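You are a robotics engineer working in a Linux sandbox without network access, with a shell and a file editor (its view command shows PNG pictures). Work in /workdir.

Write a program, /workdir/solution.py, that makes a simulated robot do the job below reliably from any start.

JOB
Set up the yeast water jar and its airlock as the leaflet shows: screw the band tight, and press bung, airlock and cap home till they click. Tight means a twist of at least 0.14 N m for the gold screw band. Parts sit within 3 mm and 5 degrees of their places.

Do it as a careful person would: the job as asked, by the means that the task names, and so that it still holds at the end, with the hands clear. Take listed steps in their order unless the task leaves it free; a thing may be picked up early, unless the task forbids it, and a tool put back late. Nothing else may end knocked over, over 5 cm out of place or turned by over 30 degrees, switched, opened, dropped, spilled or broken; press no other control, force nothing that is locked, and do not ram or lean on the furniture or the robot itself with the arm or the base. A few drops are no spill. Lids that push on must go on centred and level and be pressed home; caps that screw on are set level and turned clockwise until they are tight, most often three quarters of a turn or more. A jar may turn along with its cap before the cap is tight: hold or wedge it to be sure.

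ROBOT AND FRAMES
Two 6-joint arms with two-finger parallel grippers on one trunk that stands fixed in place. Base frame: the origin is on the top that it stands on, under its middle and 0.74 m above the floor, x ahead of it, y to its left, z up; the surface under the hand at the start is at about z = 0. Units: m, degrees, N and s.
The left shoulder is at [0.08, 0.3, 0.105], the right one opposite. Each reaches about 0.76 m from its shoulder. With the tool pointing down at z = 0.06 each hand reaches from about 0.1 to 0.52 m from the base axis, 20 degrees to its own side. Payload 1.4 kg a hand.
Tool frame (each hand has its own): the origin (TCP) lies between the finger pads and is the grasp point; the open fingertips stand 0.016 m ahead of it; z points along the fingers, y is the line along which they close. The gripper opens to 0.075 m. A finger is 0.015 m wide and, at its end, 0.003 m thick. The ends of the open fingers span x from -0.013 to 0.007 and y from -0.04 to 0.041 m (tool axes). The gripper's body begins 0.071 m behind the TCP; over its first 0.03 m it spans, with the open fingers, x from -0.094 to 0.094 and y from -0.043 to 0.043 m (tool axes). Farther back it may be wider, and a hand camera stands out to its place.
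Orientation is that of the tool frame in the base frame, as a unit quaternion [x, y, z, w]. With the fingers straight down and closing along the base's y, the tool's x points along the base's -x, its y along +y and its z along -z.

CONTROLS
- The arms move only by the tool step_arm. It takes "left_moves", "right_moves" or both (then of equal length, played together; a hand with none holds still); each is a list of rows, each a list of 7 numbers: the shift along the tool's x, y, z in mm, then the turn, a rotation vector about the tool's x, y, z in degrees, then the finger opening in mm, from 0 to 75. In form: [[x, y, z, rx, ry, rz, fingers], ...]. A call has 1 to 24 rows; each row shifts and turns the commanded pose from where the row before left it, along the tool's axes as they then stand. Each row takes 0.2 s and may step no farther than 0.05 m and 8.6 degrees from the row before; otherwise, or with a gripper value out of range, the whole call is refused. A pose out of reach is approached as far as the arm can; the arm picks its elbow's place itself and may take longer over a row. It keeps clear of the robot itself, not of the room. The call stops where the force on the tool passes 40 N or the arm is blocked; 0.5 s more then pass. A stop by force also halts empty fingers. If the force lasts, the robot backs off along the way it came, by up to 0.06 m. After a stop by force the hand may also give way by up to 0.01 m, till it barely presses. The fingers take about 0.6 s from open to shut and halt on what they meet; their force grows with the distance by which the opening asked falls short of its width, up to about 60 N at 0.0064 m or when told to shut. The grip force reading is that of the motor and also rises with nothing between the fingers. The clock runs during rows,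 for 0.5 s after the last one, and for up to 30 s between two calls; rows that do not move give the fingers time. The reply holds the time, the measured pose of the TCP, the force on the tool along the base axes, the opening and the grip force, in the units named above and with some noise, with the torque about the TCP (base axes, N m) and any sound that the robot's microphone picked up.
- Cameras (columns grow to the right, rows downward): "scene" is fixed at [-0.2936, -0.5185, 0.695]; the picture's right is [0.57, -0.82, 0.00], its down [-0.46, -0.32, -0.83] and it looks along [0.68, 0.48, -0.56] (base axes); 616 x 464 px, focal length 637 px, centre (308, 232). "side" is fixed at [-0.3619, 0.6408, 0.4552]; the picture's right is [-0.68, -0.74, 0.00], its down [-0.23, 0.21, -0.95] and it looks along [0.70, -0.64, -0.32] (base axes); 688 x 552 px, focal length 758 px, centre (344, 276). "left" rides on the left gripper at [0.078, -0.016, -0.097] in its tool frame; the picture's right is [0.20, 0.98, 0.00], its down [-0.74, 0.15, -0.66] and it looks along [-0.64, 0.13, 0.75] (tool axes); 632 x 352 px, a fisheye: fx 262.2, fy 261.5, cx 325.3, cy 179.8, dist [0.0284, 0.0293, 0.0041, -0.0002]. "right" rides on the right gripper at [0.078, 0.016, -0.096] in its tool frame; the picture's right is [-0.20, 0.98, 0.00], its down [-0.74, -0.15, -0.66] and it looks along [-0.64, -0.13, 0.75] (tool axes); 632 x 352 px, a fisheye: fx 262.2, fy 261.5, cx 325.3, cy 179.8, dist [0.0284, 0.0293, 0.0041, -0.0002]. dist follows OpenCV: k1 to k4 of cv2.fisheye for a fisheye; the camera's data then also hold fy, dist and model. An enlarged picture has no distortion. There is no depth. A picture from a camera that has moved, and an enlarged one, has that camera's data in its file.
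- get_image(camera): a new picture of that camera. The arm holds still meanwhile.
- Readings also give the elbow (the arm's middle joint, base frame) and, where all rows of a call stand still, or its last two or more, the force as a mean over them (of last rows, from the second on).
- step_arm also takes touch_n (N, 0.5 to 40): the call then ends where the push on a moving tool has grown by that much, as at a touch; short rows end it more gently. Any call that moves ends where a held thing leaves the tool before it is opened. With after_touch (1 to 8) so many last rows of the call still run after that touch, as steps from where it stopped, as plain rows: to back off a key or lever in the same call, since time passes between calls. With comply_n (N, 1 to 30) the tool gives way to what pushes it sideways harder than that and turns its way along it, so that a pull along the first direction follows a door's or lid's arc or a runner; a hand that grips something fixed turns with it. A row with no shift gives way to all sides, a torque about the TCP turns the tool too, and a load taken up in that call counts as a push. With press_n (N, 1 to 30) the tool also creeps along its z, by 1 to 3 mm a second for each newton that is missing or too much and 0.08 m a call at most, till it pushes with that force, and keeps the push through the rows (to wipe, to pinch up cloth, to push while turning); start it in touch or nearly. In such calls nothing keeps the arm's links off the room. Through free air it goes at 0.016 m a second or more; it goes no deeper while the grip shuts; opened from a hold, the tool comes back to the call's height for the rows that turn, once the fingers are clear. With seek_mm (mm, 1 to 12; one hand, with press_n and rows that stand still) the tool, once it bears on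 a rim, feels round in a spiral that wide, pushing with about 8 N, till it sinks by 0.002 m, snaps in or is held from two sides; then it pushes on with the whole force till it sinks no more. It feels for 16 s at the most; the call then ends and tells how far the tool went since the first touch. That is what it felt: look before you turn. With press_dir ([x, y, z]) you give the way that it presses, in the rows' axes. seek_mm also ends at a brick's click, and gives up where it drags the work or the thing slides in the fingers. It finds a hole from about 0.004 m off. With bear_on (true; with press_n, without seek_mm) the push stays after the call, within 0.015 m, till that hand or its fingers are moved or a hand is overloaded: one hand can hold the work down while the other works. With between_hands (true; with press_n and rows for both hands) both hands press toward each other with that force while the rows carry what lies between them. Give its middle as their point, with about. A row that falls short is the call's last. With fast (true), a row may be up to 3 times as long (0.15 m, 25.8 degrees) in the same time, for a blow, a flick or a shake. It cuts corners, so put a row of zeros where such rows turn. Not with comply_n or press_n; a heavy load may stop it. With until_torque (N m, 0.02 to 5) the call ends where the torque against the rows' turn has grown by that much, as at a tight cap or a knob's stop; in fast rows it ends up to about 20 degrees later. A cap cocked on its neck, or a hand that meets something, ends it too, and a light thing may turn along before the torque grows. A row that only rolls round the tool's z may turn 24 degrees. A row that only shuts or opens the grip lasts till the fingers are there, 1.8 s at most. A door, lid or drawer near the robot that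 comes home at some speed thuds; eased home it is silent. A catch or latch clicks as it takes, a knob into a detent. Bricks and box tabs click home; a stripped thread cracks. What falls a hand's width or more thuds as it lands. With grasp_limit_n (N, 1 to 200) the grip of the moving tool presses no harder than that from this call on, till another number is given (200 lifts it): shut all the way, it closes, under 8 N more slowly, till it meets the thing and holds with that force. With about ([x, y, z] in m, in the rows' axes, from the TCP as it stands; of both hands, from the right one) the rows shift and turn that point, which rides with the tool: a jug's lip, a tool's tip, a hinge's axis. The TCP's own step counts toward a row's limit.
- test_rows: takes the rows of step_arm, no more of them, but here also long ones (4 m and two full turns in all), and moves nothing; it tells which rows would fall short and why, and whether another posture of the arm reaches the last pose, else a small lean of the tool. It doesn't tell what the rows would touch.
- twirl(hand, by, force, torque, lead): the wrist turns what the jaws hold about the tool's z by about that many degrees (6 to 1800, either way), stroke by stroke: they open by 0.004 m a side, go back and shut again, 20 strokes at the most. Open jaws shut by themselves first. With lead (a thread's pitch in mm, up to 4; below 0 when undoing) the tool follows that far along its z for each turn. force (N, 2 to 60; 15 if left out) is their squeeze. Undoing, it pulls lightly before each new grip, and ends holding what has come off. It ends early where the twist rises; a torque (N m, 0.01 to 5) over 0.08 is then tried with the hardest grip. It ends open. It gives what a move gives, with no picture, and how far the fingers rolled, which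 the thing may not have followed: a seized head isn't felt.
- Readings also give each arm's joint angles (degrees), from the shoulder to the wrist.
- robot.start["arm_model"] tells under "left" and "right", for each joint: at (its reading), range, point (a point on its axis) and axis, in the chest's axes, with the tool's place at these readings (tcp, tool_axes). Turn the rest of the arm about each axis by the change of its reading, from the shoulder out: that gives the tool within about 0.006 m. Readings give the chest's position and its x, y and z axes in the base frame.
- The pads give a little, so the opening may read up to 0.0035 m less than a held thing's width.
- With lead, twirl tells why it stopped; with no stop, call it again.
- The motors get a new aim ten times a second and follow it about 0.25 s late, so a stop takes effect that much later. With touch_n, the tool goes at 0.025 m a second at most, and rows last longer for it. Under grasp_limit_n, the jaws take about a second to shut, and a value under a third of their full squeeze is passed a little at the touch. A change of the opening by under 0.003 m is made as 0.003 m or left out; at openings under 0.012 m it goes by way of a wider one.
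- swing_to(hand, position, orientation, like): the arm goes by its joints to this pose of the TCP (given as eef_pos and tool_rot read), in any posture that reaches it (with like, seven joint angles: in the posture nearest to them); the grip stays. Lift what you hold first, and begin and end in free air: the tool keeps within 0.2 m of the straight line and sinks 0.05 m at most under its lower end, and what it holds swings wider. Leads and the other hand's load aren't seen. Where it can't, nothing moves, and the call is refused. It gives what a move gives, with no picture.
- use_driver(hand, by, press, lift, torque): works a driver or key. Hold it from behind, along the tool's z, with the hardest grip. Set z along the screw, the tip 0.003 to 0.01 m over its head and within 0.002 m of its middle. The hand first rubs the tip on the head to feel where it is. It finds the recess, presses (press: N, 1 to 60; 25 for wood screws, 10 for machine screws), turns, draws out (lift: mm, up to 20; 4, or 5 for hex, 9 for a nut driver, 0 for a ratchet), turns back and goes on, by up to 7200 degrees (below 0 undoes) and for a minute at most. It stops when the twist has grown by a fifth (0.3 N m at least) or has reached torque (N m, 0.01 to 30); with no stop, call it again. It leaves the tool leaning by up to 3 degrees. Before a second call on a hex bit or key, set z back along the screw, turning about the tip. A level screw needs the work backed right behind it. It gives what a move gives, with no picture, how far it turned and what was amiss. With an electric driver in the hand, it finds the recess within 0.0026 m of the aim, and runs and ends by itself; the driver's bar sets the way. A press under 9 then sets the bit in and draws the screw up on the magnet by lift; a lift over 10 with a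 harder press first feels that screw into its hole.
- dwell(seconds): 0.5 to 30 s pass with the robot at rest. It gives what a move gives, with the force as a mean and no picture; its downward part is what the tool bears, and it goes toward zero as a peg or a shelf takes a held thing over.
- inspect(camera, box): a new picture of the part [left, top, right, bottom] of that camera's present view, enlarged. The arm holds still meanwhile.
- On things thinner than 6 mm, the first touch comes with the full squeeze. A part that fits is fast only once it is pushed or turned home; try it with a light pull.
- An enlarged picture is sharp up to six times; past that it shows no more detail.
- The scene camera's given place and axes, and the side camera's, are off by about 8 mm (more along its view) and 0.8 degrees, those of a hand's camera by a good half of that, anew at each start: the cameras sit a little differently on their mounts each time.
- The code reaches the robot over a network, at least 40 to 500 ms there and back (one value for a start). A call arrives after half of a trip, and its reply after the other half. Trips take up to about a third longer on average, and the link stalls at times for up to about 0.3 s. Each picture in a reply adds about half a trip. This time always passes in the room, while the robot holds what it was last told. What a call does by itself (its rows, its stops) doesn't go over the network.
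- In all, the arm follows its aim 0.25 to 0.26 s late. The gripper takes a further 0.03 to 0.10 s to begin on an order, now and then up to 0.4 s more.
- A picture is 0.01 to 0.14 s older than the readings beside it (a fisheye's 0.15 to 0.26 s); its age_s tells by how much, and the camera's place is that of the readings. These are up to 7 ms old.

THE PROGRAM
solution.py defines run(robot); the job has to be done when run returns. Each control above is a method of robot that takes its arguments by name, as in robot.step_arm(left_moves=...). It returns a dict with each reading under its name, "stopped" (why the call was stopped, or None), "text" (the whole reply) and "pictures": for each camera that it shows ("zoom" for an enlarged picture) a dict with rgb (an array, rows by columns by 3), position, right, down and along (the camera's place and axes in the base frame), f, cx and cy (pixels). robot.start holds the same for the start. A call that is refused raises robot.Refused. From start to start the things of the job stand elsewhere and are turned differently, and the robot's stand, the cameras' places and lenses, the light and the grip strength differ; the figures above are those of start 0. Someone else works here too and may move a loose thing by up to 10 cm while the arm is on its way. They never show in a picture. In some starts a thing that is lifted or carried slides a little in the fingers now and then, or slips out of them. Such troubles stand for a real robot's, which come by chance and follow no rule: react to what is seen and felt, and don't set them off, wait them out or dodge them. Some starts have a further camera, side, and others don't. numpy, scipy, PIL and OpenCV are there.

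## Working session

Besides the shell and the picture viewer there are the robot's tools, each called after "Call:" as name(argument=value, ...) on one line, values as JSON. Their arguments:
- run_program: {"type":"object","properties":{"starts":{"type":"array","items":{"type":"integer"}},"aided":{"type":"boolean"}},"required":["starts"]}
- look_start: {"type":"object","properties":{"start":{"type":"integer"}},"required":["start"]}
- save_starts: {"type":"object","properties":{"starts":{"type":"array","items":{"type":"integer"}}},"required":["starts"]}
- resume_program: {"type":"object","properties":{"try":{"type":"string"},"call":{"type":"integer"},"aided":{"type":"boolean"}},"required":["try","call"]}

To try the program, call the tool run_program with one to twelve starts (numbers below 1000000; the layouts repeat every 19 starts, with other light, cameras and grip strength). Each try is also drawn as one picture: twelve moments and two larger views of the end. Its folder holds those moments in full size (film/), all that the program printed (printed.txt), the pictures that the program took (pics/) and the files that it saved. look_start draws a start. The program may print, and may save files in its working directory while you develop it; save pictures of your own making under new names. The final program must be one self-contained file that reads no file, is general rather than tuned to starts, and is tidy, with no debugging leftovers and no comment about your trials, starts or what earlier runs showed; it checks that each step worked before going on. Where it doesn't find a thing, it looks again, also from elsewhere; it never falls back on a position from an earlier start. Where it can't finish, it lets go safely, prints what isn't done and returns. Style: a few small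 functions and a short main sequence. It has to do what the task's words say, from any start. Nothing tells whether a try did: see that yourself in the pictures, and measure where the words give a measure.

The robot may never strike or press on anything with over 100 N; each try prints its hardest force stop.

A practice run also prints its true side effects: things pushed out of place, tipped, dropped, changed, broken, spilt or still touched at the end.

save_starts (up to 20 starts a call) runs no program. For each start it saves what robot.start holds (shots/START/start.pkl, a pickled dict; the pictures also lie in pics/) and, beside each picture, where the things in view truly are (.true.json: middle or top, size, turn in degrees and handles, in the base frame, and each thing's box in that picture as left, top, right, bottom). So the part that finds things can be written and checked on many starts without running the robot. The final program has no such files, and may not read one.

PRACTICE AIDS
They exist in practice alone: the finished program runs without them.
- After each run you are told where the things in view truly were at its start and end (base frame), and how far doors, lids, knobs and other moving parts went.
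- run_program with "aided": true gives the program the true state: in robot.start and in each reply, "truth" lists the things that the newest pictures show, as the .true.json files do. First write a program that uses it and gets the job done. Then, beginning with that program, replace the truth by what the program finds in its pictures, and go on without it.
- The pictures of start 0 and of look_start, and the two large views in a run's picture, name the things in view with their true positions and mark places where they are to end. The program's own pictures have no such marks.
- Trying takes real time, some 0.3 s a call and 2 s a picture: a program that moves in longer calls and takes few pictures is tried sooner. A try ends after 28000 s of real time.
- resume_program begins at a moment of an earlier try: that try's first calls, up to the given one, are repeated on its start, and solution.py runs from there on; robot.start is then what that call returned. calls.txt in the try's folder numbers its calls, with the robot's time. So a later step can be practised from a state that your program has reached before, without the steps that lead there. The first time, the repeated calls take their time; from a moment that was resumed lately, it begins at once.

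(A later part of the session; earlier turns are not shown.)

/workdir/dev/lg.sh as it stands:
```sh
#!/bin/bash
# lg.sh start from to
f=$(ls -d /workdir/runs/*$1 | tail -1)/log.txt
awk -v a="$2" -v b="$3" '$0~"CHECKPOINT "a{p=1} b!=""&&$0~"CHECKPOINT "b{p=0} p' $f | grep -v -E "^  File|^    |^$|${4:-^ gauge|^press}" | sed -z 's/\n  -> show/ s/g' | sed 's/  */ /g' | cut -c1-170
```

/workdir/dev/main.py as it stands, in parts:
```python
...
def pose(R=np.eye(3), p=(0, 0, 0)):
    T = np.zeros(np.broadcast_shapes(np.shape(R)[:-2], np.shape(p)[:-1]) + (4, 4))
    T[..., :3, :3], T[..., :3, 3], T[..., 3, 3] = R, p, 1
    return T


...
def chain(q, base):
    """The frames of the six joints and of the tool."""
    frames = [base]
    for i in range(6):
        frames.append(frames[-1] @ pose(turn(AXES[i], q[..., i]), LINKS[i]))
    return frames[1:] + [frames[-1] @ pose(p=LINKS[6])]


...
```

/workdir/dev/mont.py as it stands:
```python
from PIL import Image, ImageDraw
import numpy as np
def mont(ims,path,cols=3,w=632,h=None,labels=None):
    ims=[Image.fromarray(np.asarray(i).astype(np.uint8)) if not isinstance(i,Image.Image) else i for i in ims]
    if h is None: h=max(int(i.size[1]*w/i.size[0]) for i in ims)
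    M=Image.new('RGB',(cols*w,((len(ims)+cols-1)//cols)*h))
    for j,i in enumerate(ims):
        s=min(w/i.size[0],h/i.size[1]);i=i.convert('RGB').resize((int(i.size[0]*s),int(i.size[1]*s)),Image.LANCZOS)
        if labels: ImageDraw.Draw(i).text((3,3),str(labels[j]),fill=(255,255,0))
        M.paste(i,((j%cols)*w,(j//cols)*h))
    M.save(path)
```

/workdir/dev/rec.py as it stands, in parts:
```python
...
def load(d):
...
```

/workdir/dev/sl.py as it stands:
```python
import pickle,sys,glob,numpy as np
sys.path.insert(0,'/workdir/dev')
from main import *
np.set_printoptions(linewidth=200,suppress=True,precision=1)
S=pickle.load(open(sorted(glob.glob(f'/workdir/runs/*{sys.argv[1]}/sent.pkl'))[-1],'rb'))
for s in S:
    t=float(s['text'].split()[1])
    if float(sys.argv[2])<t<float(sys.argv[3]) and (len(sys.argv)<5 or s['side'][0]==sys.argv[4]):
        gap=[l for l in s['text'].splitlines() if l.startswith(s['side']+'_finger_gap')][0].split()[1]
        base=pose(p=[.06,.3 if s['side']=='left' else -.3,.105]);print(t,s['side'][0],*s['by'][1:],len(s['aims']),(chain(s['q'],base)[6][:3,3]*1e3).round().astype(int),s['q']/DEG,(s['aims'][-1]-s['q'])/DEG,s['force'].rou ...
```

View /workdir/runs/027_start144/show48.jpg

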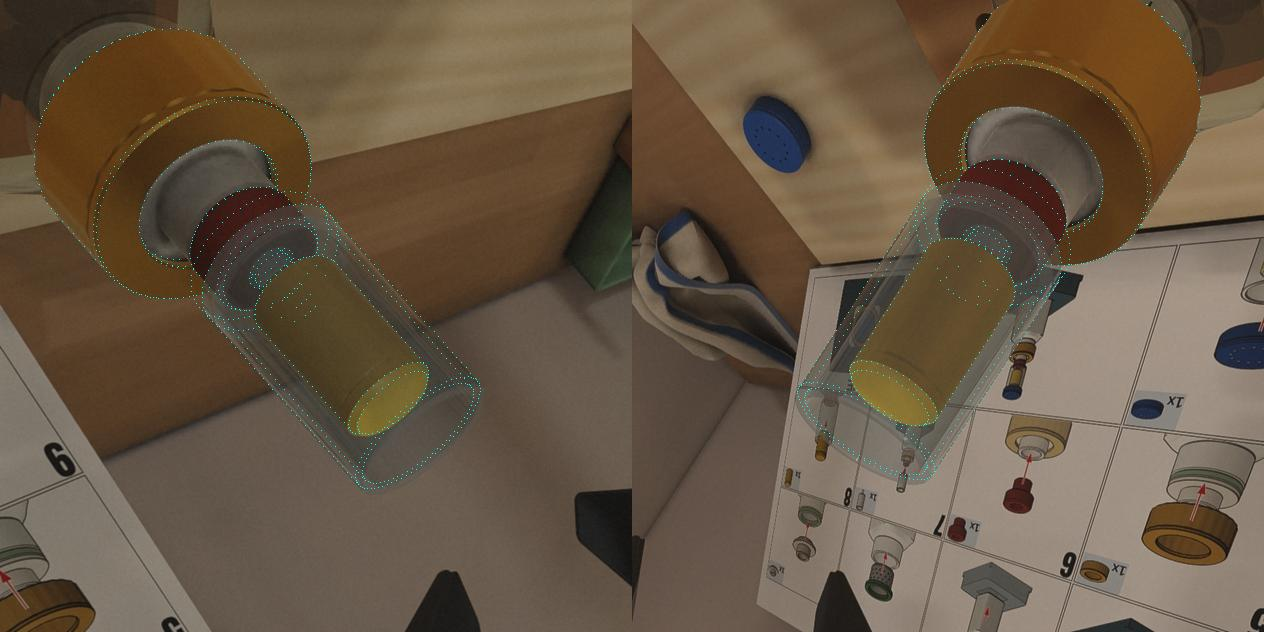

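```bash
cd /workdir; for p in jar strainer disc band bung airlock float cap; do echo $p; for s in 134 135 136 137 138 139 140 142 144 147 150 151; do echo -n "$s"; grep -h "check $p" runs/027_start$s/log.txt | tail -1 | sed 's/check [a-z]* //; s/True/T/g; s/False/F/g; s/  */ /g' | tr '\n' ' '; done; echo; done; python3 - <<'E'
import json,glob
f=sorted(glob.glob('/workdir/shots/0/pics/*.true.json'))[0]
for t in json.load(open(f))['things'][:4]: print(t)
E
```

```text
jar
134[0.42 0.97 0.32] T T 135[0.23 0.94 0.34] T T 136[0.57 1.78 0.47] T T 137[0.96 1.18 0.36] T T 138[1.06 0.82 0.22] T T 139[0.14 2.36 0.24] T T 140[1.69 1.04 0.64] T T 142[0.04 1.77 0.2 ] T T 144[0.97 1.31 0.83] T T 147[0.9 1.8 0.42] T T 150[1.22 0.93 0.15] T T 151[0.75 1.97 0.43] T T 
strainer
134[ 0.3 -1.45 0.46] T T 135[ 0.46 -1.52 0.2 ] T T 136[ 0.35 -2.03 0.08] T T 137[ 0.17 -1.63 0.16] T T 138[ 0.49 -1.52 0.82] T T 139[ 0.15 -1.05 0.28] T T 140[ 0.15 -1.55 0.6 ] T T 142[ 0.42 -1.9 0.24] T T 144[ 0.46 -1.85 0.62] T T 147[ 0.49 -2.37 0.21] T T 150[ 0.46 -1.91 0.61] T T 151[ 0.7 -1.87 0.31] T T 
disc
134[ 0.46 -0.15 0.53] T T 135[ 0.47 -0.54 0.1 ] T T 136[ 0.36 -0.24 0.46] T T 137[ 0.55 -0.21 0.51] T T 138[ 0.53 -0.29 0.71] T T 139[0.14 0.21 0.32] T T 140[0.38 0.08 0.19] T T 142[ 0.9 -0.46 0.26] T T 144[ 0.37 -0.06 0.31] T T 147[ 0.87 -0.35 0.49] T T 150[0.87 0.56 0.56] T T 151[ 0.57 -0.42 0.17] T T 
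band
134[ 0.19 -0.18 0.3 ] T T 135[ 0.47 -0.16 0.37] T T 136[ 0.23 -0.23 0.39] T T 137[ 0.23 -0.21 0.37] T T 138[ 0.35 -0.18 0.34] T T 139[ 0.26 -0.23 0.35] T T 140[ 1.04 -0.17 0.09] T T 142144[ 0.3 -0.17 0.54] T T 147[ 0.5 -0.18 0.35] T T 150[ 0.72 -0.28 0.57] T T 151[ 0.61 -0.17 0.23] T T 
bung
134[ 0.51 -0.02 1.86] T T 135[0.25 0.01 1.23] T T 136[0.5 0.03 1.7 ] T T 137138[ 0.59 -0.11 1.61] T T 139[0.72 0.07 2.07] T T 140[ 0.17 -0.06 1.03] T T 142144[0.42 0.03 1.64] T T 147[0.39 0.03 1.56] T T 150[0.97 0.01 2.4 ] T T 151[ 0.45 -0.17 1.66] T T 
airlock
134[0.68 0.41 0.96] T T 135[ 0.73 -0.67 0.54] T T 136[ 0.04 -0.51 0.76] T T 137138[ 0.08 -1.12 0.14] T T 139[1.82 0.11 1.87] T T 140[2.1 0.67 1.49] T T 142144[ 1.8 -2.26 1.1 ] T T 147[0.56 0.42 1.69] T T 150[ 1.22 -0.14 1.27] T T 151[0.12 0.25 0.72] T T 
float
134[0.52 0.88 0.66] T T 135[0.19 1.93 0.54] T T 136[0.5 1.3 0.26] T T 137138[1.4 2.15 0.5 ] T T 139[1.09 0.45 0.18] T T 140[0.11 0.58 0.41] T T 142144[0.8 4.1 0.75] T F 147[0.28 0.63 0.17] T T 150[0.59 0.61 0.34] T T 151
cap
134[4.47 8.26 2.31] F F 135[0.1 0.22 0.31] T T 136[ 0.19 -0.24 0.34] T T 137138[0.55 1.13 0.39] T T 139[ 0.4 -0.37 0.28] T T 140[ 0.26 -0.32 0.05] T T 142144147[ 0.03 -0.29 0.38] T T 150151
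{'name': 'blue jar stand', 'centre': [0.335, 0.037, 0.032], 'size': [0.13, 0.13, 0.04], 'yaw': 177.0, 'tilt': 0, 'foot_top_z': [0.012, 0.052], 'box': [4, -123, 170, 110]}
{'name': 'yeast water jar', 'centre': [0.444, 0.188, 0.075], 'size': [0.058, 0.058, 0.126], 'yaw': 178.0, 'tilt': 0, 'foot_top_z': [0.012, 0.138], 'box': [95, 93, 228, 265]}
{'name': 'green-rimmed raisin strainer', 'centre': [0.225, 0.233, 0.027], 'size': [0.046, 0.046, 0.029], 'yaw': -21.0, 'tilt': 0, 'foot_top_z': [0.012, 0.041], 'box': [242, -145, 322, -111]}
{'name': 'white lid disc', 'centre': [0.31, 0.33, 0.022], 'size': [0.046, 0.046, 0.02], 'yaw': -90.0, 'tilt': 0, 'foot_top_z': [0.012, 0.032], 'box': [364, -23, 436, 48]}
```

```bash
cd /workdir; python3 - <<'E'
import sys;sys.path.insert(0,'dev')
from mont import mont
import cv2
ims=[cv2.imread(f'runs/027_start137/show{n}.jpg') for n in (28,29,30,31,32,33)]
ims=[cv2.resize(i,None,fx=.6,fy=.6,interpolation=cv2.INTER_AREA) for i in ims]
import numpy as np
cv2.imwrite('/tmp/m.png',np.vstack([np.hstack(ims[i:i+2]) for i in (0,2,4)]))
E
python3 dev/sl.py 137 1100 1190 r | cut -c1-190 | head -70
```

```text
1101.1 r go travel 8 [320   6 234] [48.3 17.5 60.6 73.6 -1.9  5. ] [ 0.1  0.6 -0.6  0.9 -1.2 -1.6] [-2 -2 -3] 0.022 
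1102.7 r go carry 2 [321   8 216] [48.5 17.  65.5 70.1 -1.9  4. ] [ 0.1 -1.7  0.7 -0.7 -0.7 -0.7] [1 1 2] 0.0266 
1107.8 r relax look 1 [321   8 215] [48.6 17.  65.7 70.  -1.9  4. ] [-0.1  0.1 -0.2  0.1  0.  -0. ] [0 0 0] 0.0274 
1115.8 r nudge settle 3 [316  10 206] [49.  15.3 70.2 66.9 -2.2  4.4] [-0.2  0.5 -1.5  0.9  0.1 -0.1] [0 0 0] 0.0274 
1117.0 r nudge settle 3 [318  11 207] [49.1 15.1 70.3 66.2 -1.6  4.7] [-0.1 -0.3 -0.2  0.2 -0.2 -0.2] [2 2 1] 0.0274 
1118.2 r nudge settle 3 [319   9 209] [49.  14.8 70.4 66.2 -1.3  4.4] [ 0.1 -0.1 -0.1  0.1 -0.   0.2] [2 1 1] 0.0274 
1119.3 r nudge settle 3 [318   9 208] [49.  14.8 70.6 66.2 -1.5  4.4] [ 0.  -0.2 -0.2  0.   0.1  0. ] [1 1 1] 0.0274 
1120.5 r nudge settle 3 [318   9 208] [49.  14.6 70.8 65.9 -1.5  4.4] [-0.  -0.1 -0.2  0.1 -0.   0. ] [0 0 1] 0.0274 
1121.7 r nudge settle 3 [319  10 209] [48.8 15.6 69.2 67.2 -2.1  4.3] [-0.1 -0.2 -0.   0.1  0.   0. ] [1 1 0] 0.0274 
1122.9 r nudge settle 3 [319   9 209] [49.  15.4 69.3 67.2 -1.3  4.6] [-0.1  0.1 -0.1  0.  -0.2 -0.2] [2 0 1] 0.0274 
1124.1 r nudge settle 3 [318   8 208] [48.9 15.4 69.5 67.3 -1.4  4.9] [ 0.  -0.  -0.2  0.1  0.1 -0.2] [1 1 1] 0.0274 
1125.2 r nudge settle 3 [319   9 208] [48.9 15.4 69.6 67.  -1.4  4.7] [-0.   0.  -0.1  0.2 -0.1  0. ] [1 0 1] 0.0274 
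1126.0 r relax look 1 [319   9 208] [48.9 15.4 69.6 67.  -1.4  4.7] [ 0. -0. -0. -0. -0.  0.] [1 0 0] 0.0274 
1130.2 r nudge settle 3 [320  10 198] [48.4 13.9 74.3 62.8 -2.5  4.9] [-0.1  1.4  0.5 -0.1 -0.4 -0. ] [-2 -1  5] 0.0274 
1131.3 r nudge settle 3 [320  10 198] [48.5 13.9 74.2 62.9 -2.5  4.9] [-0.1 -0.   0.1  0.1 -0.1  0.2] [ 0 -1  0] 0.0274 
1132.7 r nudge settle 3 [319  10 198] [48.5 13.9 74.1 63.  -2.6  4.9] [ 0.  -0.   0.   0.2  0.   0.2] [0 0 2] 0.0274 
1133.9 r nudge settle 3 [319  10 199] [48.5 13.9 74.1 63.  -2.5  5. ] [-0.   0.   0.   0.2 -0.1  0.1] [2 2 4] 0.0274 
1135.1 r nudge settle 3 [320  10 199] [48.5 13.9 74.1 63.  -2.5  5. ] [ 0.1  0.  -0.   0.2  0.   0.1] [0 0 2] 0.0274 
1136.3 r nudge settle 3 [319  10 198] [48.6 13.9 74.1 63.  -2.4  5.3] [-0.1 -0.  -0.   0.2 -0.1 -0.2] [-1  0  2] 0.0274 
1137.5 r nudge settle 3 [319  10 199] [48.5 13.9 74.1 63.  -2.5  5.2] [ 0.1  0.   0.   0.2  0.1 -0.1] [0 1 1] 0.0274 
1138.6 r nudge settle 3 [319  10 199] [48.5 13.9 74.1 63.1 -2.5  5.1] [-0.  -0.   0.   0.1  0.  -0.1] [1 2 3] 0.0274 
1139.8 r nudge settle 3 [319  10 199] [48.5 13.9 74.1 63.  -2.5  5.1] [ 0.   0.  -0.   0.2 -0.  -0.2] [0 1 1] 0.0274 
1141.0 r nudge settle 3 [319  10 198] [48.5 13.9 74.1 63.1 -2.5  4.9] [-0.  -0.   0.   0.1  0.   0. ] [1 0 1] 0.0274 
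1141.8 r relax look 1 [320  10 198] [48.4 13.9 74.1 63.  -2.5  4.9] [ 0.1  0.  -0.   0.1  0.  -0. ] [-1  1  1] 0.0274 
1145.9 r nudge settle 3 [321  12 196] [48.2 12.5 77.  59.7 -3.2  5.2] [ 0.1  1.3  1.7 -1.   0.3 -0.2] [ 0 -2  9] 0.0274 
1147.1 r nudge settle 3 [322  12 197] [48.3 12.1 77.4 59.3 -2.9  4.9] [-0.   0.3  1.6 -0.9  0.   0.2] [1 0 5] 0.0274 
1148.3 r nudge settle 3 [321  12 197] [48.4 11.5 78.3 58.4 -2.8  5.1] [-0.   0.6  0.7 -0.1  0.1 -0.1] [0 0 4] 0.0274 
1149.4 r nudge settle 3 [321  12 197] [48.4 11.5 78.3 58.5 -2.9  5.1] [ 0.   0.   0.   0.5 -0.1 -0. ] [-1 -2  0] 0.0274 
1150.6 r nudge settle 3 [321  12 198] [48.3 11.5 78.2 58.6 -3.   5.1] [ 0.1 -0.   0.1  0.4 -0.1 -0. ] [-2 -1  1] 0.0274 
1151.8 r nudge settle 3 [321  11 198] [48.3 11.5 78.2 58.6 -3.   5. ] [ 0.1  0.  -0.   0.5 -0.1  0.1] [0 0 0] 0.0274 
1153.0 r nudge settle 3 [320  11 198] [48.3 11.5 78.2 58.9 -3.2  5. ] [-0.   0.   0.1  0.2  0.1 -0. ] [-1 -1  0] 0.0274 
1154.2 r nudge settle 3 [320  11 198] [48.3 11.5 78.1 58.9 -3.1  5.1] [-0.  -0.   0.1  0.2 -0.  -0.1] [ 0 -1 -1] 0.0274 
1155.3 r nudge settle 3 [320  11 198] [48.2 11.5 78.1 58.9 -3.1  5.1] [ 0.1  0.  -0.   0.3  0.1 -0. ] [0 0 2] 0.0274 
1156.5 r nudge settle 3 [319  11 198] [48.4 11.5 78.1 58.9 -3.1  5.1] [-0.2  0.   0.   0.3  0.  -0. ] [0 0 2] 0.0274 
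1157.3 r relax look 1 [319  11 198] [48.4 11.5 78.1 58.9 -3.1  5.1] [-0.  0. -0. -0.  0.  0.] [0 0 0] 0.0274 
1164.3 r nudge settle 5 [325  17 185] [48.9  8.3 86.7 48.9 -1.6  5.2] [-0.   3.1  2.  -0.  -0.6 -0.1] [-3 -3  9] 0.027 
1165.5 r nudge settle 3 [325  17 186] [48.9  6.9 88.6 46.9 -1.6  4.9] [ 0.1  1.4  0.7  1.1 -0.3  0.2] [-2 -3  5] 0.027 
1166.7 r nudge settle 3 [325  16 187] [48.9  6.8 88.5 47.3 -1.6  4.9] [-0.   0.1  0.1  1.5 -0.5  0. ] [0 0 2] 0.027 
1167.9 r nudge settle 3 [324  16 187] [48.8  6.8 88.4 47.4 -1.8  4.9] [ 0.1 -0.   0.1  1.5 -0.3  0. ] [ 1 -1  2] 0.027 
1169.0 r nudge settle 3 [325  16 187] [48.7  6.8 88.4 47.4 -1.9  4.9] [ 0.1  0.  -0.   1.5 -0.4  0. ] [0 0 0] 0.027 
1170.2 r nudge settle 3 [325  15 187] [48.7  6.8 88.4 47.5 -1.9  4.9] [ 0.1  0.   0.   1.4 -0.4  0. ] [-2 -2  1] 0.027 
1171.4 r nudge settle 3 [324  15 188] [48.8  6.8 88.3 47.6 -1.9  4.9] [-0.1 -0.   0.1  1.3 -0.4  0. ] [1 0 1] 0.027 
1172.6 r nudge settle 3 [323  16 188] [48.9  6.8 88.3 47.7 -1.8  4.9] [-0.1  0.   0.   1.3 -0.5  0. ] [1 0 1] 0.027 
1173.8 r nudge settle 3 [324  15 188] [48.9  6.8 88.3 47.7 -1.8  4.9] [ 0.   0.  -0.   1.3 -0.4  0. ] [1 0 1] 0.027 
1175.0 r nudge settle 3 [323  15 188] [48.9  6.7 88.3 47.7 -1.8  4.9] [-0.   0.  -0.   1.3 -0.4  0. ] [0 1 1] 0.027 
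1175.7 r relax look 1 [324  15 188] [48.8  6.7 88.3 47.7 -1.8  4.9] [ 0. -0.  0.  0. -0.  0.] [1 1 2] 0.027 
1182.3 r dip enter 6 [307  -5 264] [48.8 -4.9 88.3 48.1 -1.6  4.9] [ 0.  -0.8  0.1 -0.6 -0.3  0. ] [1 1 1] 0.027 
1185.7 r bear enter 14 [317   9 196] [ 49.1  -7.3 108.7  26.1  -1.2   5.6] [ 0.2 -0.1  1.3  0.2 -0.5  0.9] [ 2 -1  3] 0.027 
1187.7 r bear enter 7 [317  11 192] [ 49.4  -7.  109.3  25.4  -0.9   6.2] [ 0.1  1.8  1.4  4.8 -0.6  0.6] [ 2 -1  4] 0.027 
1188.5 r bear press 1 [317  11 191] [ 49.4  -6.9 109.3  25.4  -0.9   6.1] [ 0.2  1.9  0.5  4.8 -0.2  0.5] [ 1 -1  3] 0.027 
1189.8 r press work 1 [317  11 191] [ 49.4  -6.9 109.3  25.4  -0.8   6.1] [ 0.1  1.9  0.5  4.8 -0.3  0.5] [ 0 -1  3] 0.0262 
```

View /tmp/m.png

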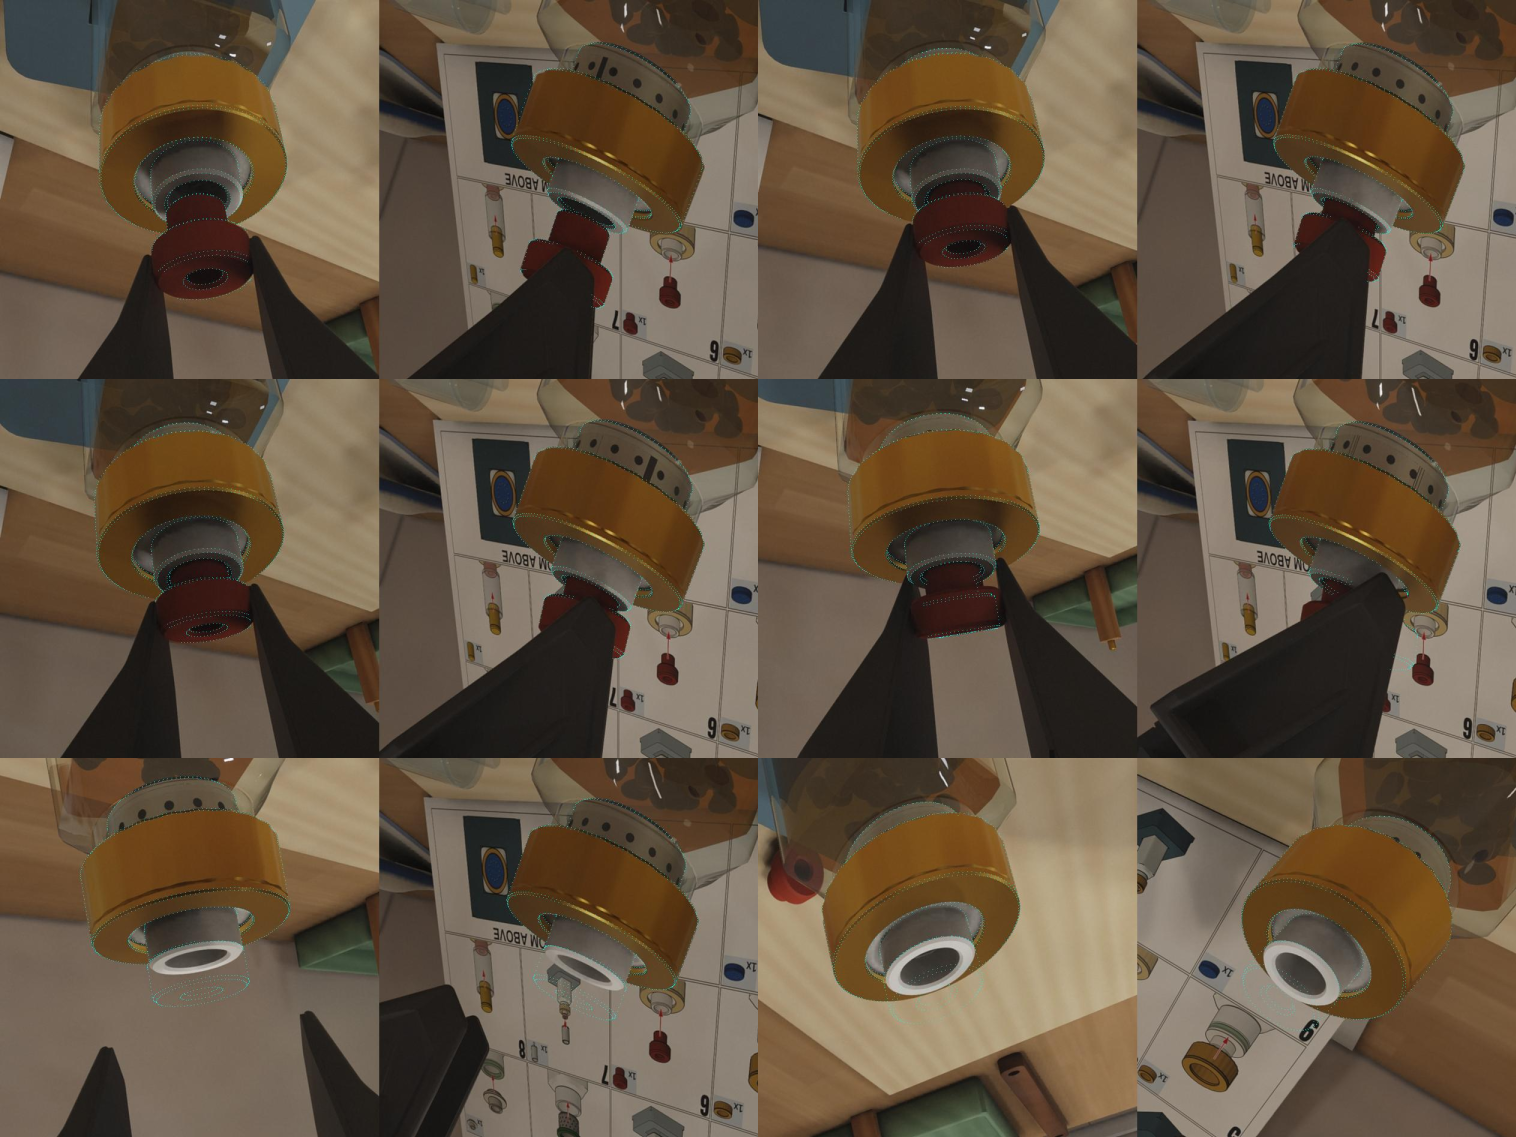

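```bash
cd /workdir; cat > dev/hov.py <<'E'
import re,sys,glob
E=dict(jar=40,strainer=126,disc=29,band=8.7,bung=20,airlock=23,float=75,cap=75)
num=lambda s:[float(x) for x in re.findall(r'-?\d+\.?\d*',s)]
for part in sys.argv[2:] or E:
  print(part)
  for d in sorted(glob.glob(f'/workdir/runs/{sys.argv[1]}*')):
    cur=None;out=''
    for l in open(d+'/log.txt'):
        if l.startswith('CHECKPOINT'): cur=l.split()[1]
        if cur!=part: continue
        if l.startswith(' refine'): v=num(l.split('on base')[1])
        if l.startswith(' measure'): out+=' (%.1f %.0f t%.0f)'%((v[0]**2+v[1]**2)**.5,v[2]-E[part],(v[3]**2+v[4]**2)**.5)
        if l.startswith('dip'): w=num(l);out+=' D(%.1f %.0f)'%((w[0]**2+w[1]**2)**.5,w[2]-E[part])
        if l.startswith('bear'): w=num(l);out+=' B%d(%.1f %.0f)'%(w[0],(w[2]**2+w[3]**2)**.5,w[4]-E[part])
        if l.startswith('TROUBLE'): out+=' !'
    print(' ',d[-3:],out[:260])
E
python3 dev/hov.py 027 strainer band bung airlock cap
```

```text
strainer
  134  (0.4 10 t0) (2.5 -5 t2) (0.5 -13 t3) (2.2 -13 t2) (2.1 -13 t2) D(1.9 -13) B0(0.9 -20)
  135  (2.6 8 t0) (0.7 2 t1) (0.2 0 t1) D(0.2 -3) B0(1.1 -18)
  136  ! (0.8 10 t1) (1.1 2 t1) (0.8 -6 t1) (0.8 -5 t1) (1.1 -5 t1) D(1.2 -5) B0(0.9 -18)
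  137  ! (1.2 10 t2) (1.7 3 t5) (4.0 21 t6) (7.2 33 t7) D(1.3 -5) B0(0.8 -18)
  138  (0.8 15 t1) (0.2 4 t2) (0.4 -16 t1) (0.6 -8 t1) D(0.4 -8) B0(0.7 -20)
  139  (2.5 9 t0) (0.8 -11 t3) (0.3 -10 t3) (0.4 -18 t3) (0.5 -17 t3) D(0.7 -15) B0(1.1 -17)
  140  (3.0 10 t1) (0.6 -3 t1) (0.5 -10 t2) (0.5 -9 t2) (0.3 -16 t4) D(1.2 -4) B0(0.3 -20)
  142  (0.4 9 t1) (1.0 3 t1) (0.4 2 t1) (0.8 2 t1) D(0.8 2) B0(1.1 -17)
  144  (2.3 7 t1) (2.3 3 t4) (1.0 -19 t7) (0.9 -19 t6) (0.7 -19 t5) D(0.1 -8) B0(0.6 -19)
  147  (1.5 11 t1) (3.5 3 t7) (0.6 -25 t1) (1.0 -5 t3) (0.6 -15 t3) D(0.7 -14) B0(0.3 -14)
  150  (2.4 14 t1) (0.7 4 t1) (0.3 3 t2) (2.7 6 t0) (0.9 6 t2) D(1.4 -5) B0(1.1 -18)
  151  (2.0 12 t1) (0.3 5 t0) (0.2 5 t0) (0.4 6 t0) (0.1 6 t0) D(0.9 5) B0(0.6 -20)
band
  134  (3.4 15 t0) (1.1 -2 t1) (1.5 -2 t0) (1.2 -2 t0) (1.0 -1 t0) D(1.6 -5) B0(1.7 -5)
  135  (2.5 9 t1) (1.5 -4 t2) (0.5 -3 t1) (1.0 -0 t1) (0.6 0 t1) D(0.4 -0) B0(0.4 -11)
  136  ! (1.4 10 t1) (1.7 5 t1) (1.4 5 t1) (1.5 5 t1) (1.4 5 t1) D(0.3 2) B0(0.8 -11)
  137  (2.9 17 t1) (0.4 -2 t1) (1.0 -1 t1) (0.6 -1 t1) (1.6 -2 t1) D(1.6 -2) B0(1.8 -11)
  138  ! ! (2.8 13 t0) (0.3 3 t0) D(0.5 3) B0(1.2 -11)
  139  (2.1 14 t0) (1.9 3 t1) (0.4 2 t0) D(0.5 2) B0(0.4 -11)
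  140  (2.1 14 t0) (0.5 4 t0) (0.5 4 t0) (0.6 4 t0) D(0.5 4) B0(0.6 -11)
  142  ! ! ! ! ! ! !
  144  (0.7 9 t1) (0.8 3 t1) (1.1 3 t1) (1.1 3 t1) (0.5 3 t1) D(0.2 1) B0(1.7 -11) !
  147  ! (0.8 9 t0) (1.0 -8 t2) D(1.3 -7) B0(0.2 -11)
  150  (2.0 14 t0) (0.5 -1 t0) D(0.7 -4) B0(0.1 -10)
  151  ! (1.2 4 t0) (0.3 3 t0) D(0.8 3) B0(1.6 -12) !
bung
  134  (5.8 18 t2) (0.1 1 t0) D(1.0 -2) B0(0.4 -4) B2(0.2 -6)
  135  (2.5 12 t1) (1.3 -3 t1) (0.8 -3 t1) (0.5 -3 t0) D(0.5 -3) B0(0.9 -4) B2(0.5 -5)
  136  (1.6 12 t0) (0.2 -2 t2) (0.3 -4 t1) (0.3 -3 t1) (0.3 -3 t1) D(0.3 -2) B0(0.2 -4) B2(0.2 -5)
  137  (2.1 9 t1) (1.0 2 t3) (0.4 -6 t5) (0.3 -6 t9) (9.1 -7 t14) D(12.9 68) B0(5.8 -0) B2(6.3 -3) B2(6.3 -4) ! ! ! ! ! ! !
  138  (0.7 12 t0) (0.4 -3 t1) (1.3 -1 t1) (0.1 -2 t1) D(0.2 -3) B0(0.8 -5) B2(1.1 -7)
  139  (1.9 12 t3) (1.7 2 t2) (0.8 -4 t1) (0.3 -4 t1) (0.4 -3 t1) D(0.7 -4) B0(0.5 -4) B2(0.8 -7)
  140  ! ! (2.3 9 t1) (1.5 3 t2) (0.2 -6 t3) (0.1 -7 t2) (0.2 -7 t1) D(0.3 -6) B0(1.0 -7) B2(1.1 -7)
  142 
  144  (3.5 11 t1) (0.3 -3 t2) (0.4 -4 t1) (0.2 -4 t1) (0.3 -3 t1) D(0.2 -3) B0(0.1 -4) B2(0.1 -5)
  147  (3.0 12 t1) (1.8 5 t1) (0.4 -2 t2) (0.1 -3 t1) (0.1 -2 t1) D(0.3 -2) B0(0.5 -4) B2(0.7 -6)
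  150  ! (5.5 12 t4) (0.3 1 t2) (1.0 -2 t1) (0.8 -2 t2) (1.1 -4 t1) D(1.0 -4) B0(1.3 -4) B2(1.5 -6)
  151  (1.5 13 t1) (1.2 -2 t1) (0.2 -2 t1) D(0.5 -2) B0(1.4 -4) B2(1.1 -7)
airlock
  134  (4.2 13 t2) (0.0 3 t0) (0.7 3 t1) (1.1 3 t1) (0.8 3 t0) D(0.3 1) B0(2.2 -17) B2(2.2 -18) B2(2.7 -18)
  135  (4.9 11 t0) (2.3 1 t1) (3.1 -4 t1) (0.4 -3 t2) (0.4 -2 t1) D(0.8 -3) B0(2.2 -16) B2(2.2 -18) B2(2.0 -17)
  136  (6.7 12 t2) (0.3 -8 t1) (0.2 -8 t1) (0.5 -8 t2) (0.6 -8 t2) D(0.5 -7) B0(0.7 -16) B2(1.0 -17)
  137 
  138  ! ! (6.0 11 t1) (0.6 -4 t0) D(1.5 -4) B0(0.5 -16) B2(1.2 -17) B2(1.3 -16)
  139  (2.2 11 t2) (0.3 5 t1) (0.8 4 t1) D(1.3 2) B0(0.6 -18) B2(1.3 -21)
  140  (6.8 12 t3) (0.1 -3 t1) (0.4 -4 t1) (0.5 -3 t1) (0.3 -3 t0) D(0.4 -5) B0(0.4 -16) B2(0.9 -17) B2(1.6 -18)
  142 
  144  (3.0 10 t1) (1.8 2 t2) (0.7 -2 t2) (0.4 -3 t1) (0.3 -5 t1) D(0.5 -6) B0(2.2 -18) B2(1.7 -19)
  147  (0.9 12 t1) (0.5 -0 t0) (0.5 -0 t0) (0.2 -1 t1) D(1.7 -5) B0(2.6 -16) B2(2.3 -17) B2(2.1 -20)
  150  (1.0 9 t2) (1.1 1 t1) (0.5 2 t1) (0.4 -2 t1) (0.6 -3 t1) D(0.5 -3) B0(2.4 -16) B2(2.8 -17) B2(2.1 -17)
  151  (2.4 13 t1) (0.9 2 t0) (0.9 0 t1) (0.9 2 t0) (0.3 1 t0) D(1.0 -3) B0(1.4 -16) B2(1.3 -17) B2(2.1 -18)
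cap
  134  (3.3 26 t1) (3.2 4 t11) ! ! ! (2.6 11 t1) (2.7 4 t3) (2.9 -1 t4) (5.9 -1 t7) (14.9 -4 t8) D(11.1 43) B0(2.4 -3) B2(2.7 -5) (6.5 11 t0) (5.8 -1 t3) (5.3 -1 t8) (15.3 -2 t14) (31.7 -14 t11) D(3.7 60) B0(1.3 -1) B2(2.6 -5) B2(2.6 -5) ! (7.6 13 t2) (0.5 0 t3) (2.
  135  (1.1 12 t1) (1.8 3 t1) (1.1 4 t1) D(0.4 -1) B0(1.8 -8) B2(1.0 -9)
  136  ! (2.0 6 t3) (3.1 3 t0) (3.0 3 t0) (1.7 4 t1) (1.8 4 t1) D(0.4 -1) B0(2.4 -9) B2(1.8 -10)
  137 
  138  (3.9 5 t3) (0.6 3 t0) (1.1 3 t0) D(0.7 2) B0(3.3 -8) B2(3.0 -9)
  139  ! (1.5 10 t1) (0.9 -4 t1) (1.1 -4 t1) D(1.1 -4) B0(1.1 -9) B2(0.7 -10)
  140  (3.1 13 t0) (0.6 -9 t1) (0.4 -0 t0) (0.1 -0 t1) D(0.4 -0) B0(2.6 -9) B2(1.7 -10)
  142 
  144 
  147  (2.5 12 t0) (0.7 3 t1) (1.7 -1 t1) (0.5 1 t1) (0.9 0 t1) D(0.6 1) B0(2.0 -8) B2(1.7 -9)
  150  (2.8 13 t0) (1.6 -2 t2) (0.9 -5 t17) (20.5 -63 t11) (14.5 -63 t6) D(11.7 -40) B0(2.7 -12) B2(1.4 -12) ! ! ! ! ! ! !
  151 
```

```bash
cd /workdir; ls runs/027_start139/film runs/027_start139/pics | head -30; python3 -c "
from PIL import Image
print(Image.open('runs/027_start139/film.png').size)"; tail -3 runs/027_start139/calls.txt; python3 - <<'E'
import pickle,glob,sys,numpy as np
sys.path.insert(0,'/workdir/dev')
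from main import *
np.set_printoptions(linewidth=200,suppress=True,precision=1)
for f in sorted(glob.glob('/workdir/runs/02[3-7]*/sent.pkl')):
    S=pickle.load(open(f,'rb'))
    for k,s in enumerate(S):
        if s['stop'] or 'thud' in s['text']:
            base=pose(p=[.06,.3 if s['side']=='left' else -.3,.105]);P=lambda q:(chain(q,base)[6][:3,3]*1e3).round().astype(int)
            print(f.split('/')[-2][:3],f.split('start')[1][:-9],s['text'].split()[1],s['held'],s['by'],P(s['q0']),P(s['q']),(s['stop'] or '')[:50],*[l[:60] for l in s['text'].splitlines() if l.startswith('heard')])
E
```

```text
runs/027_start139/film:
00_0s.png
01_38s.png
02_83s.png
03_132s.png
04_208s.png
05_290s.png
06_450s.png
07_623s.png
08_808s.png
09_948s.png
10_1109s.png
11_1253s.png

runs/027_start139/pics:
000_left.json
000_left.png
000_right.json
000_right.png
000_scene.json
000_scene.png
000_side.json
000_side.png
011_left.json
011_left.png
015_left.json
015_left.png
018_left.json
018_left.png
022_left.json
(1280, 1000)
914 1242.6 s inspect
915 1248.0 s step_arm
916 1252.5 s step_arm
026 119 934.5 airlock ['play', 'bear', 'press'] [337  41 221] [338  41 229] stopped in row 4 (right hand): the arm was blocked
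027 134 1698.8 None ['play', 'nudge', 'settle'] [278 -72  43] [276 -70  34] stopped in row 3 (left hand): the force on the too
027 134 2008.4 cap ['press', 'work', 'assemble'] [345  96 250] [346  96 254] stopped in row 2 (left hand): the arm was blocked;
027 137 336.4 strainer ['play', 'go', 'travel'] [166 203  87] [253 126 181] stopped in row 7 (left hand): the held thing left 
027 137 1201.4 None ['jaws', 'let_go', 'work'] [319  12 190] [319  12 190]  heard: thud
027 138 1323.6 airlock ['play', 'go', 'lift'] [283 -85  38] [284 -86  79] stopped in row 6 (right hand): the held thing left
027 140 804.3 None ['play', 'go', 'take'] [ 196 -330   85] [ 206 -326   62] out of reach
027 140 842.0 None ['play', 'go', 'take'] [ 194 -328   85] [ 205 -325   63] out of reach
027 142 271.5 jar ['play', 'go', 'lift'] [413 104 103] [423 113 165] stopped in row 5 (right hand): the held thing left
027 150 254.9 jar ['play', 'go', 'lift'] [470 468  94] [479 471 139] stopped in row 5 (left hand): the held thing left 
027 150 1748.3 None ['jaws', 'let_go', 'work'] [353 164 223] [353 164 224]  heard: thud
027 150 1845.7 None ['play', 'go', 'travel'] [226 289 187] [242 326 188] out of reach
027 150 1915.7 None ['play', 'go', 'travel'] [217 287 193] [248 342 186] out of reach
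027 151 527.7 band ['play', 'go', 'travel'] [379 282  73] [384 163 170] stopped in row 7 (left hand): the held thing left 
```

```bash
cd /workdir; bash dev/lg.sh 135 disc band | head -12;  bash dev/lg.sh 137 disc band | head -12; echo; bash dev/lg.sh 151 float cap | head -24; grep -A1 "spot float" runs/027_start151/log.txt | head -4; echo; python3 dev/sl.py 140 790 806 r | cut -c1-200;  python3 dev/sl.py 150 1835 1847 l | cut -c1-200; python3 - <<'E'
import pickle
for r,t in (('140',804.3),('150',1845.7)):
  for s in pickle.load(open(f'/workdir/runs/027_start{r}/sent.pkl','rb')):
    if s['text'].split()[1]==str(t): print([l for l in s['text'].splitlines() if 'reach' in l], s['aims']*57.3)
E
```

```text
CHECKPOINT disc call 278 t 446.7
plan disc 3.31 left 43.0 30.0 13.5 0
pregrasp 0.93 [-0.68 -1.46 -0.05 -0.23 0.11 -0.01] [ 15.67 -31.56 137.94 42.64 12.96 26.57] s10
gripped 35.9 [-0.31 0.9 -0.87 0.19 0.12 -0.24]
TROUBLE disc the disc is not between the fingers
spot disc [295.6 332.16] [0.88 0.25 0.4 ]
plan disc 3.33 left 43.0 30.0 13.5 0
pregrasp 0.91 [-1.56 -1.47 -0.07 -0.14 0.19 0. ] [ 13.98 -31.62 137.97 42.7 12.27 24.05] s11
gripped 36.9 [-0.38 -0.5 -0.11 0.38 0.52 0.1 ]
TROUBLE disc the disc is not between the fingers
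spot stand [427.07 36.22] [0.68]
stand moved [-1.26 0.88 0. 0. 0. -0.07]
CHECKPOINT disc call 292 t 486.9
plan disc 3.4 left 43.0 25.0 13.5 0
pregrasp 0.92 [-0.97 -1.56 0.62 -0.04 0.01 -0. ] [ 4.21 -30.83 136.3 55.99 14.55 35.15] s12
gripped 35.7 [ 0.31 -0.07 0.29 1.07 0.18 -0.05]
TROUBLE disc the disc is not between the fingers
spot disc [260.93 274.24] [0.85 0.25 0.36]
plan disc 3.39 left 43.0 25.0 13.5 0
pregrasp 0.92 [-0.88 1.76 -0.56 0.08 0.37 0.01] [ 5. -30.52 136.24 55.33 14.56 36.13] s13
gripped 25.8 [-0.45 0.96 0.1 0.08 -0.09 -0.03]
 rough 0.24 0.65
 refine [0.81 0.44 0.48 0.63] on base [ -2.76 -2.65 43.88 -0.83 -0.8 -101.97] s14
 measure [ 3.81 -0.35 0.74 -0.16 -0.88 -0.09] 25.5

CHECKPOINT float call 872 t 1449.6
plan float inf
plan float 4.27 left 40.0 50.0 31.0 0
plan float inf
plan float 4.18 left 40.0 45.0 31.0 0
plan float inf
plan float 4.39 right 40.0 40.0 31.0 0
plan float inf
plan float 4.2 left 40.0 45.0 31.0 0
plan float inf
plan float 4.22 right 40.0 50.0 31.0 0
plan float inf
plan float 4.33 right 40.0 45.0 31.0 0
plan float inf
TROUBLE float no hand can take the float as it lies
spot float [127.33 17.71] [0.3 0.75 0.31]
plan float inf
plan float 4.27 left 40.0 50.0 31.0 0
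plan float inf
plan float 4.18 left 40.0 45.0 31.0 0
plan float inf
plan float 4.4 right 40.0 40.0 31.0 0
plan float inf
plan float 4.2 left 40.0 45.0 31.0 0
spot float [126.  38.] [0.34 0.43 0.3 ]
spot float [130.  -2.] [0.39 0.68 0.28]
spot bung [ 222. -114.] [0.61 0.41 0.28]
--

796.1 r take pick 1 [253 -28 214] [ 58.1 -23.6 118.1  30.7   6.3  -2.8] [-0.   0.  -0.1  0.5 -0.3 -0. ] [1 1 1] 0.075 
800.2 r go travel 17 [ 192 -332   80] [-30.3 -40.  141.   66.  -25.  -52.8] [-0.7 -0.4  0.8  1.2 -1.2 -1.4] [1 1 1] 0.075 
801.1 r relax look 1 [ 191 -332   80] [-30.6 -40.  141.   66.4 -25.4 -53.6] [ 0.3  0.   0.  -0.4  0.4  0.8] [-1  1  0] 0.075 
802.6 r go take 2 [ 196 -330   85] [-27.4 -40.7 140.3  65.4 -23.8 -50.7] [ 0.8 -0.2 -1.3 -1.1  1.4  1.4] [-1 -1 -2] 0.0441 
804.3 r go take 7 [ 206 -326   62] [-23.  -38.7 144.6  58.  -22.  -46.2] [ 5.1  2.9  5.4 -9.5  2.5  5.7] [ 0 -1  1] 0.0441 out of reach
805.1 r let_go free_hands 1 [ 207 -326   62] [-22.5 -38.8 144.7  57.6 -21.7 -45.6] [-0.5  0.1 -0.1  0.4 -0.3 -0.6] [-1 -1  1] 0.0441 
1840.9 l go travel 9 [225 288 186] [-15.5 -38.8 118.2  72.5 -18.  -26.8] [-0.7 -0.   0.8 -1.6 -1.6 -1.3] [1 0 2] 0.0606 
1841.7 l relax look 1 [226 289 186] [-15.3 -38.8 118.2  72.2 -18.2 -27.1] [-0.2 -0.  -0.   0.3  0.2  0.3] [ 0 -1  1] 0.0606 
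1845.7 l go travel 16 [242 326 188] [ 19.8 -21.4 107.   86.9  26.5  69.9] [ 1.7  1.3 -2.1  1.9  2.9  4.8] [ 0 -1 -2] 0.0606 out of reach
["right hand out of reach, approached as far as the arm can: row 5 (row 5: the arm would meet the robot's body; short by 0.009 m and 0.0 degrees)"] [[-26.89891271 -39.87595584 141.2712976   63.9184366  -22.94486305
  -49.78520528]
 [-25.99960387 -39.46812882 142.14669992  62.37451773 -22.60437391
  -48.85893139]
 [-24.2009862  -38.65247478 143.89750456  59.28667998 -21.92339563
  -47.00638361]
 [-22.40236853 -37.83682074 145.6483092   56.19884222 -21.24241734
  -45.15383582]
 [-20.60375086 -37.0211667  147.39911384  53.11100447 -20.56143906
  -43.30128804]
 [-18.80513318 -36.20551266 149.14991848  50.02316672 -19.88046078
  -41.44874026]
 [-17.90582435 -35.79768564 150.0253208   48.47924784 -19.53997163
  -40.52246637]]
['left hand out of reach, approached as far as the arm can: row 16 (row 16: joint 4 at its end (1 is at the shoulder); short by 0.004 m and 3.0 degrees)'] [[-14.61001454 -38.0030586  116.92866037  73.53301749 -17.07371084
  -26.08249093]
 [-13.31969513 -37.36406716 116.50012973  74.07917248 -15.41241183
  -22.48146836]
 [-10.73905632 -36.08608428 115.64306845  75.17148245 -12.08981379
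  -15.27942322]
 [ -8.15841751 -34.8081014  114.78600717  76.26379242  -8.76721576
   -8.07737809]
 [ -5.57777869 -33.53011852 113.92894589  77.35610239  -5.44461773
   -0.87533295]
 [ -2.99713988 -32.25213563 113.07188461  78.44841236  -2.12201969
    6.32671218]
 [ -0.41650107 -30.97415275 112.21482333  79.54072233   1.20057834
   13.52875732]
 [  2.16413774 -29.69616987 111.35776205  80.6330323    4.52317637
   20.73080245]
 [  4.74477655 -28.41818699 110.50070078  81.72534227   7.84577441
   27.93284759]
 [  7.32541537 -27.14020411 109.6436395   82.81765224  11.16837244
   35.13489272]
 [  9.90605418 -25.86222123 108.78657822  83.90996221  14.49097047
   42.33693786]
 [ 12.48669299 -24.58423834 107.92951694  85.00227218  17.81356851
   49.538983  ]
 [ 15.0673318  -23.30625546 107.07245566  86.09458215  21.13616654
   56.74102813]
 [ 17.64797062 -22.02827258 106.21539438  87.18689212  24.45876457
   63.94307327]
 [ 20.22860943 -20.7502897  105.3583331   88.27920209  27.78136261
   71.1451184 ]
 [ 21.51892883 -20.11129826 104.92980246  88.82535707  29.44266162
   74.74614097]]
```

```bash
cd /workdir; python3 dev/sl.py 135 452 472 l | cut -c1-200; python3 - <<'E'
import pickle
for s in pickle.load(open(f'/workdir/runs/027_start135/sent.pkl','rb')):
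    t=float(s['text'].split()[1])
    if 452<t<472 and s['by'][0]=='jaws': print([l for l in s['text'].splitlines() if l.startswith('left') and ('grip' in l or 'gap' in l or 'force' in l) or 'shut' in l])
E
grep -h -A3 "CHECKPOINT disc" runs/027*/log.txt | grep -E "gripped|plan" | paste - - | cut -c1-150; grep -h -A8 "CHECKPOINT disc" runs/027*/log.txt | grep -c measure
```

```text
455.4 l go travel 14 [278 343  91] [ 15.8 -31.6 137.9  43.4  12.9  26.5] [ 0.3 -0.1  0.7 -2.   0.9  0.6] [ 1 -1  1] 0.0746 
456.2 l relax look 1 [281 343  92] [ 15.8 -31.5 137.9  42.6  12.9  26.6] [ 0.  -0.1 -0.   0.7 -0.  -0.1] [0 0 0] 0.0746 
457.6 l go take 2 [278 342  88] [ 15.7 -30.8 138.   43.   13.   25.2] [-0.   1.1 -0.4  0.6  0.5 -0.9] [-1  0  0] 0.0426 
459.6 l go take 7 [304 337  46] [ 12.2 -22.5 143.6  28.4  11.   21.7] [-0.5  0.9  0.8 -1.6 -0.7 -0.8] [-1  0  2] 0.0426 
460.8 l nudge settle 3 [305 335  43] [ 12.4 -21.6 143.7  27.9  12.1  22.7] [-0.2 -0.5 -0.1  0.3 -0.3  0. ] [ 1 -1 -2] 0.0426 
462.0 l nudge settle 3 [306 336  48] [ 12.5 -23.1 143.7  28.2  11.9  23.1] [-0.1  1.  -0.  -0.1  0.1 -0.2] [-1  0  0] 0.0426 
463.2 l nudge settle 3 [305 337  45] [ 12.5 -22.3 143.7  28.2  11.7  22.7] [-0.   0.1  0.  -0.   0.1  0.2] [-1  0  0] 0.0426 
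464.4 l take pick 1 [305 337  46] [ 12.6 -22.4 143.7  28.2  11.8  22.8] [-0.2  0.2  0.  -0.   0.   0.1] [-1 -1  0] 0.0359 
465.2 l relax take 1 [305 337  46] [ 12.6 -22.5 143.7  28.2  11.7  22.8] [ 0.1  0.1 -0.  -0.   0.   0. ] [ 1 -1  0] 0.0359 
466.0 l let_go free_hands 1 [305 337  46] [ 12.6 -22.5 143.7  28.2  11.7  22.8] [0. 0. 0. 0. 0. 0.] [0 0 1] 0.0359 
467.2 l let_go free_hands 1 [305 337  46] [ 12.6 -22.5 143.7  28.2  11.7  22.8] [-0.  0.  0.  0.  0. -0.] [0 0 0] 0.052 
469.2 l go let_go 7 [280 344  93] [ 16.4 -31.  137.2  43.5  13.6  26.4] [ 0.1 -0.3 -1.3  1.   0.7  0.7] [ 0 -2 -2] 0.052 
['left_contact_force: [-0.8, -0.6, 0.3]', 'left_mean force: [0.13, -0.67, 0.82]', 'left_finger_gap: 0.0359', 'left_grip_force: 24.0']
['left_contact_force: [0.0, -0.3, 0.2]', 'left_mean force: [0.43, -0.07, 0.11]', 'left_finger_gap: 0.052', 'left_grip_force: 0.2']
plan disc 3.06 left 43.0 25.0 13.5 0	plan disc 3.31 left 43.0 30.0 13.5 0
plan disc 3.32 left 43.0 25.0 13.5 0	plan disc 3.4 left 43.0 25.0 13.5 0
plan disc 3.13 left 43.0 25.0 13.5 0	plan disc 3.16 left 43.0 25.0 13.5 0
plan disc 3.14 left 43.0 30.0 13.5 0	plan disc 3.22 left 43.0 25.0 13.5 0
plan disc 3.38 right 43.0 40.0 13.5 0	plan disc 3.34 right 43.0 40.0 13.5 0
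plan disc 3.09 left 43.0 25.0 13.5 0	plan disc 3.27 left 43.0 25.0 13.5 0
0
```

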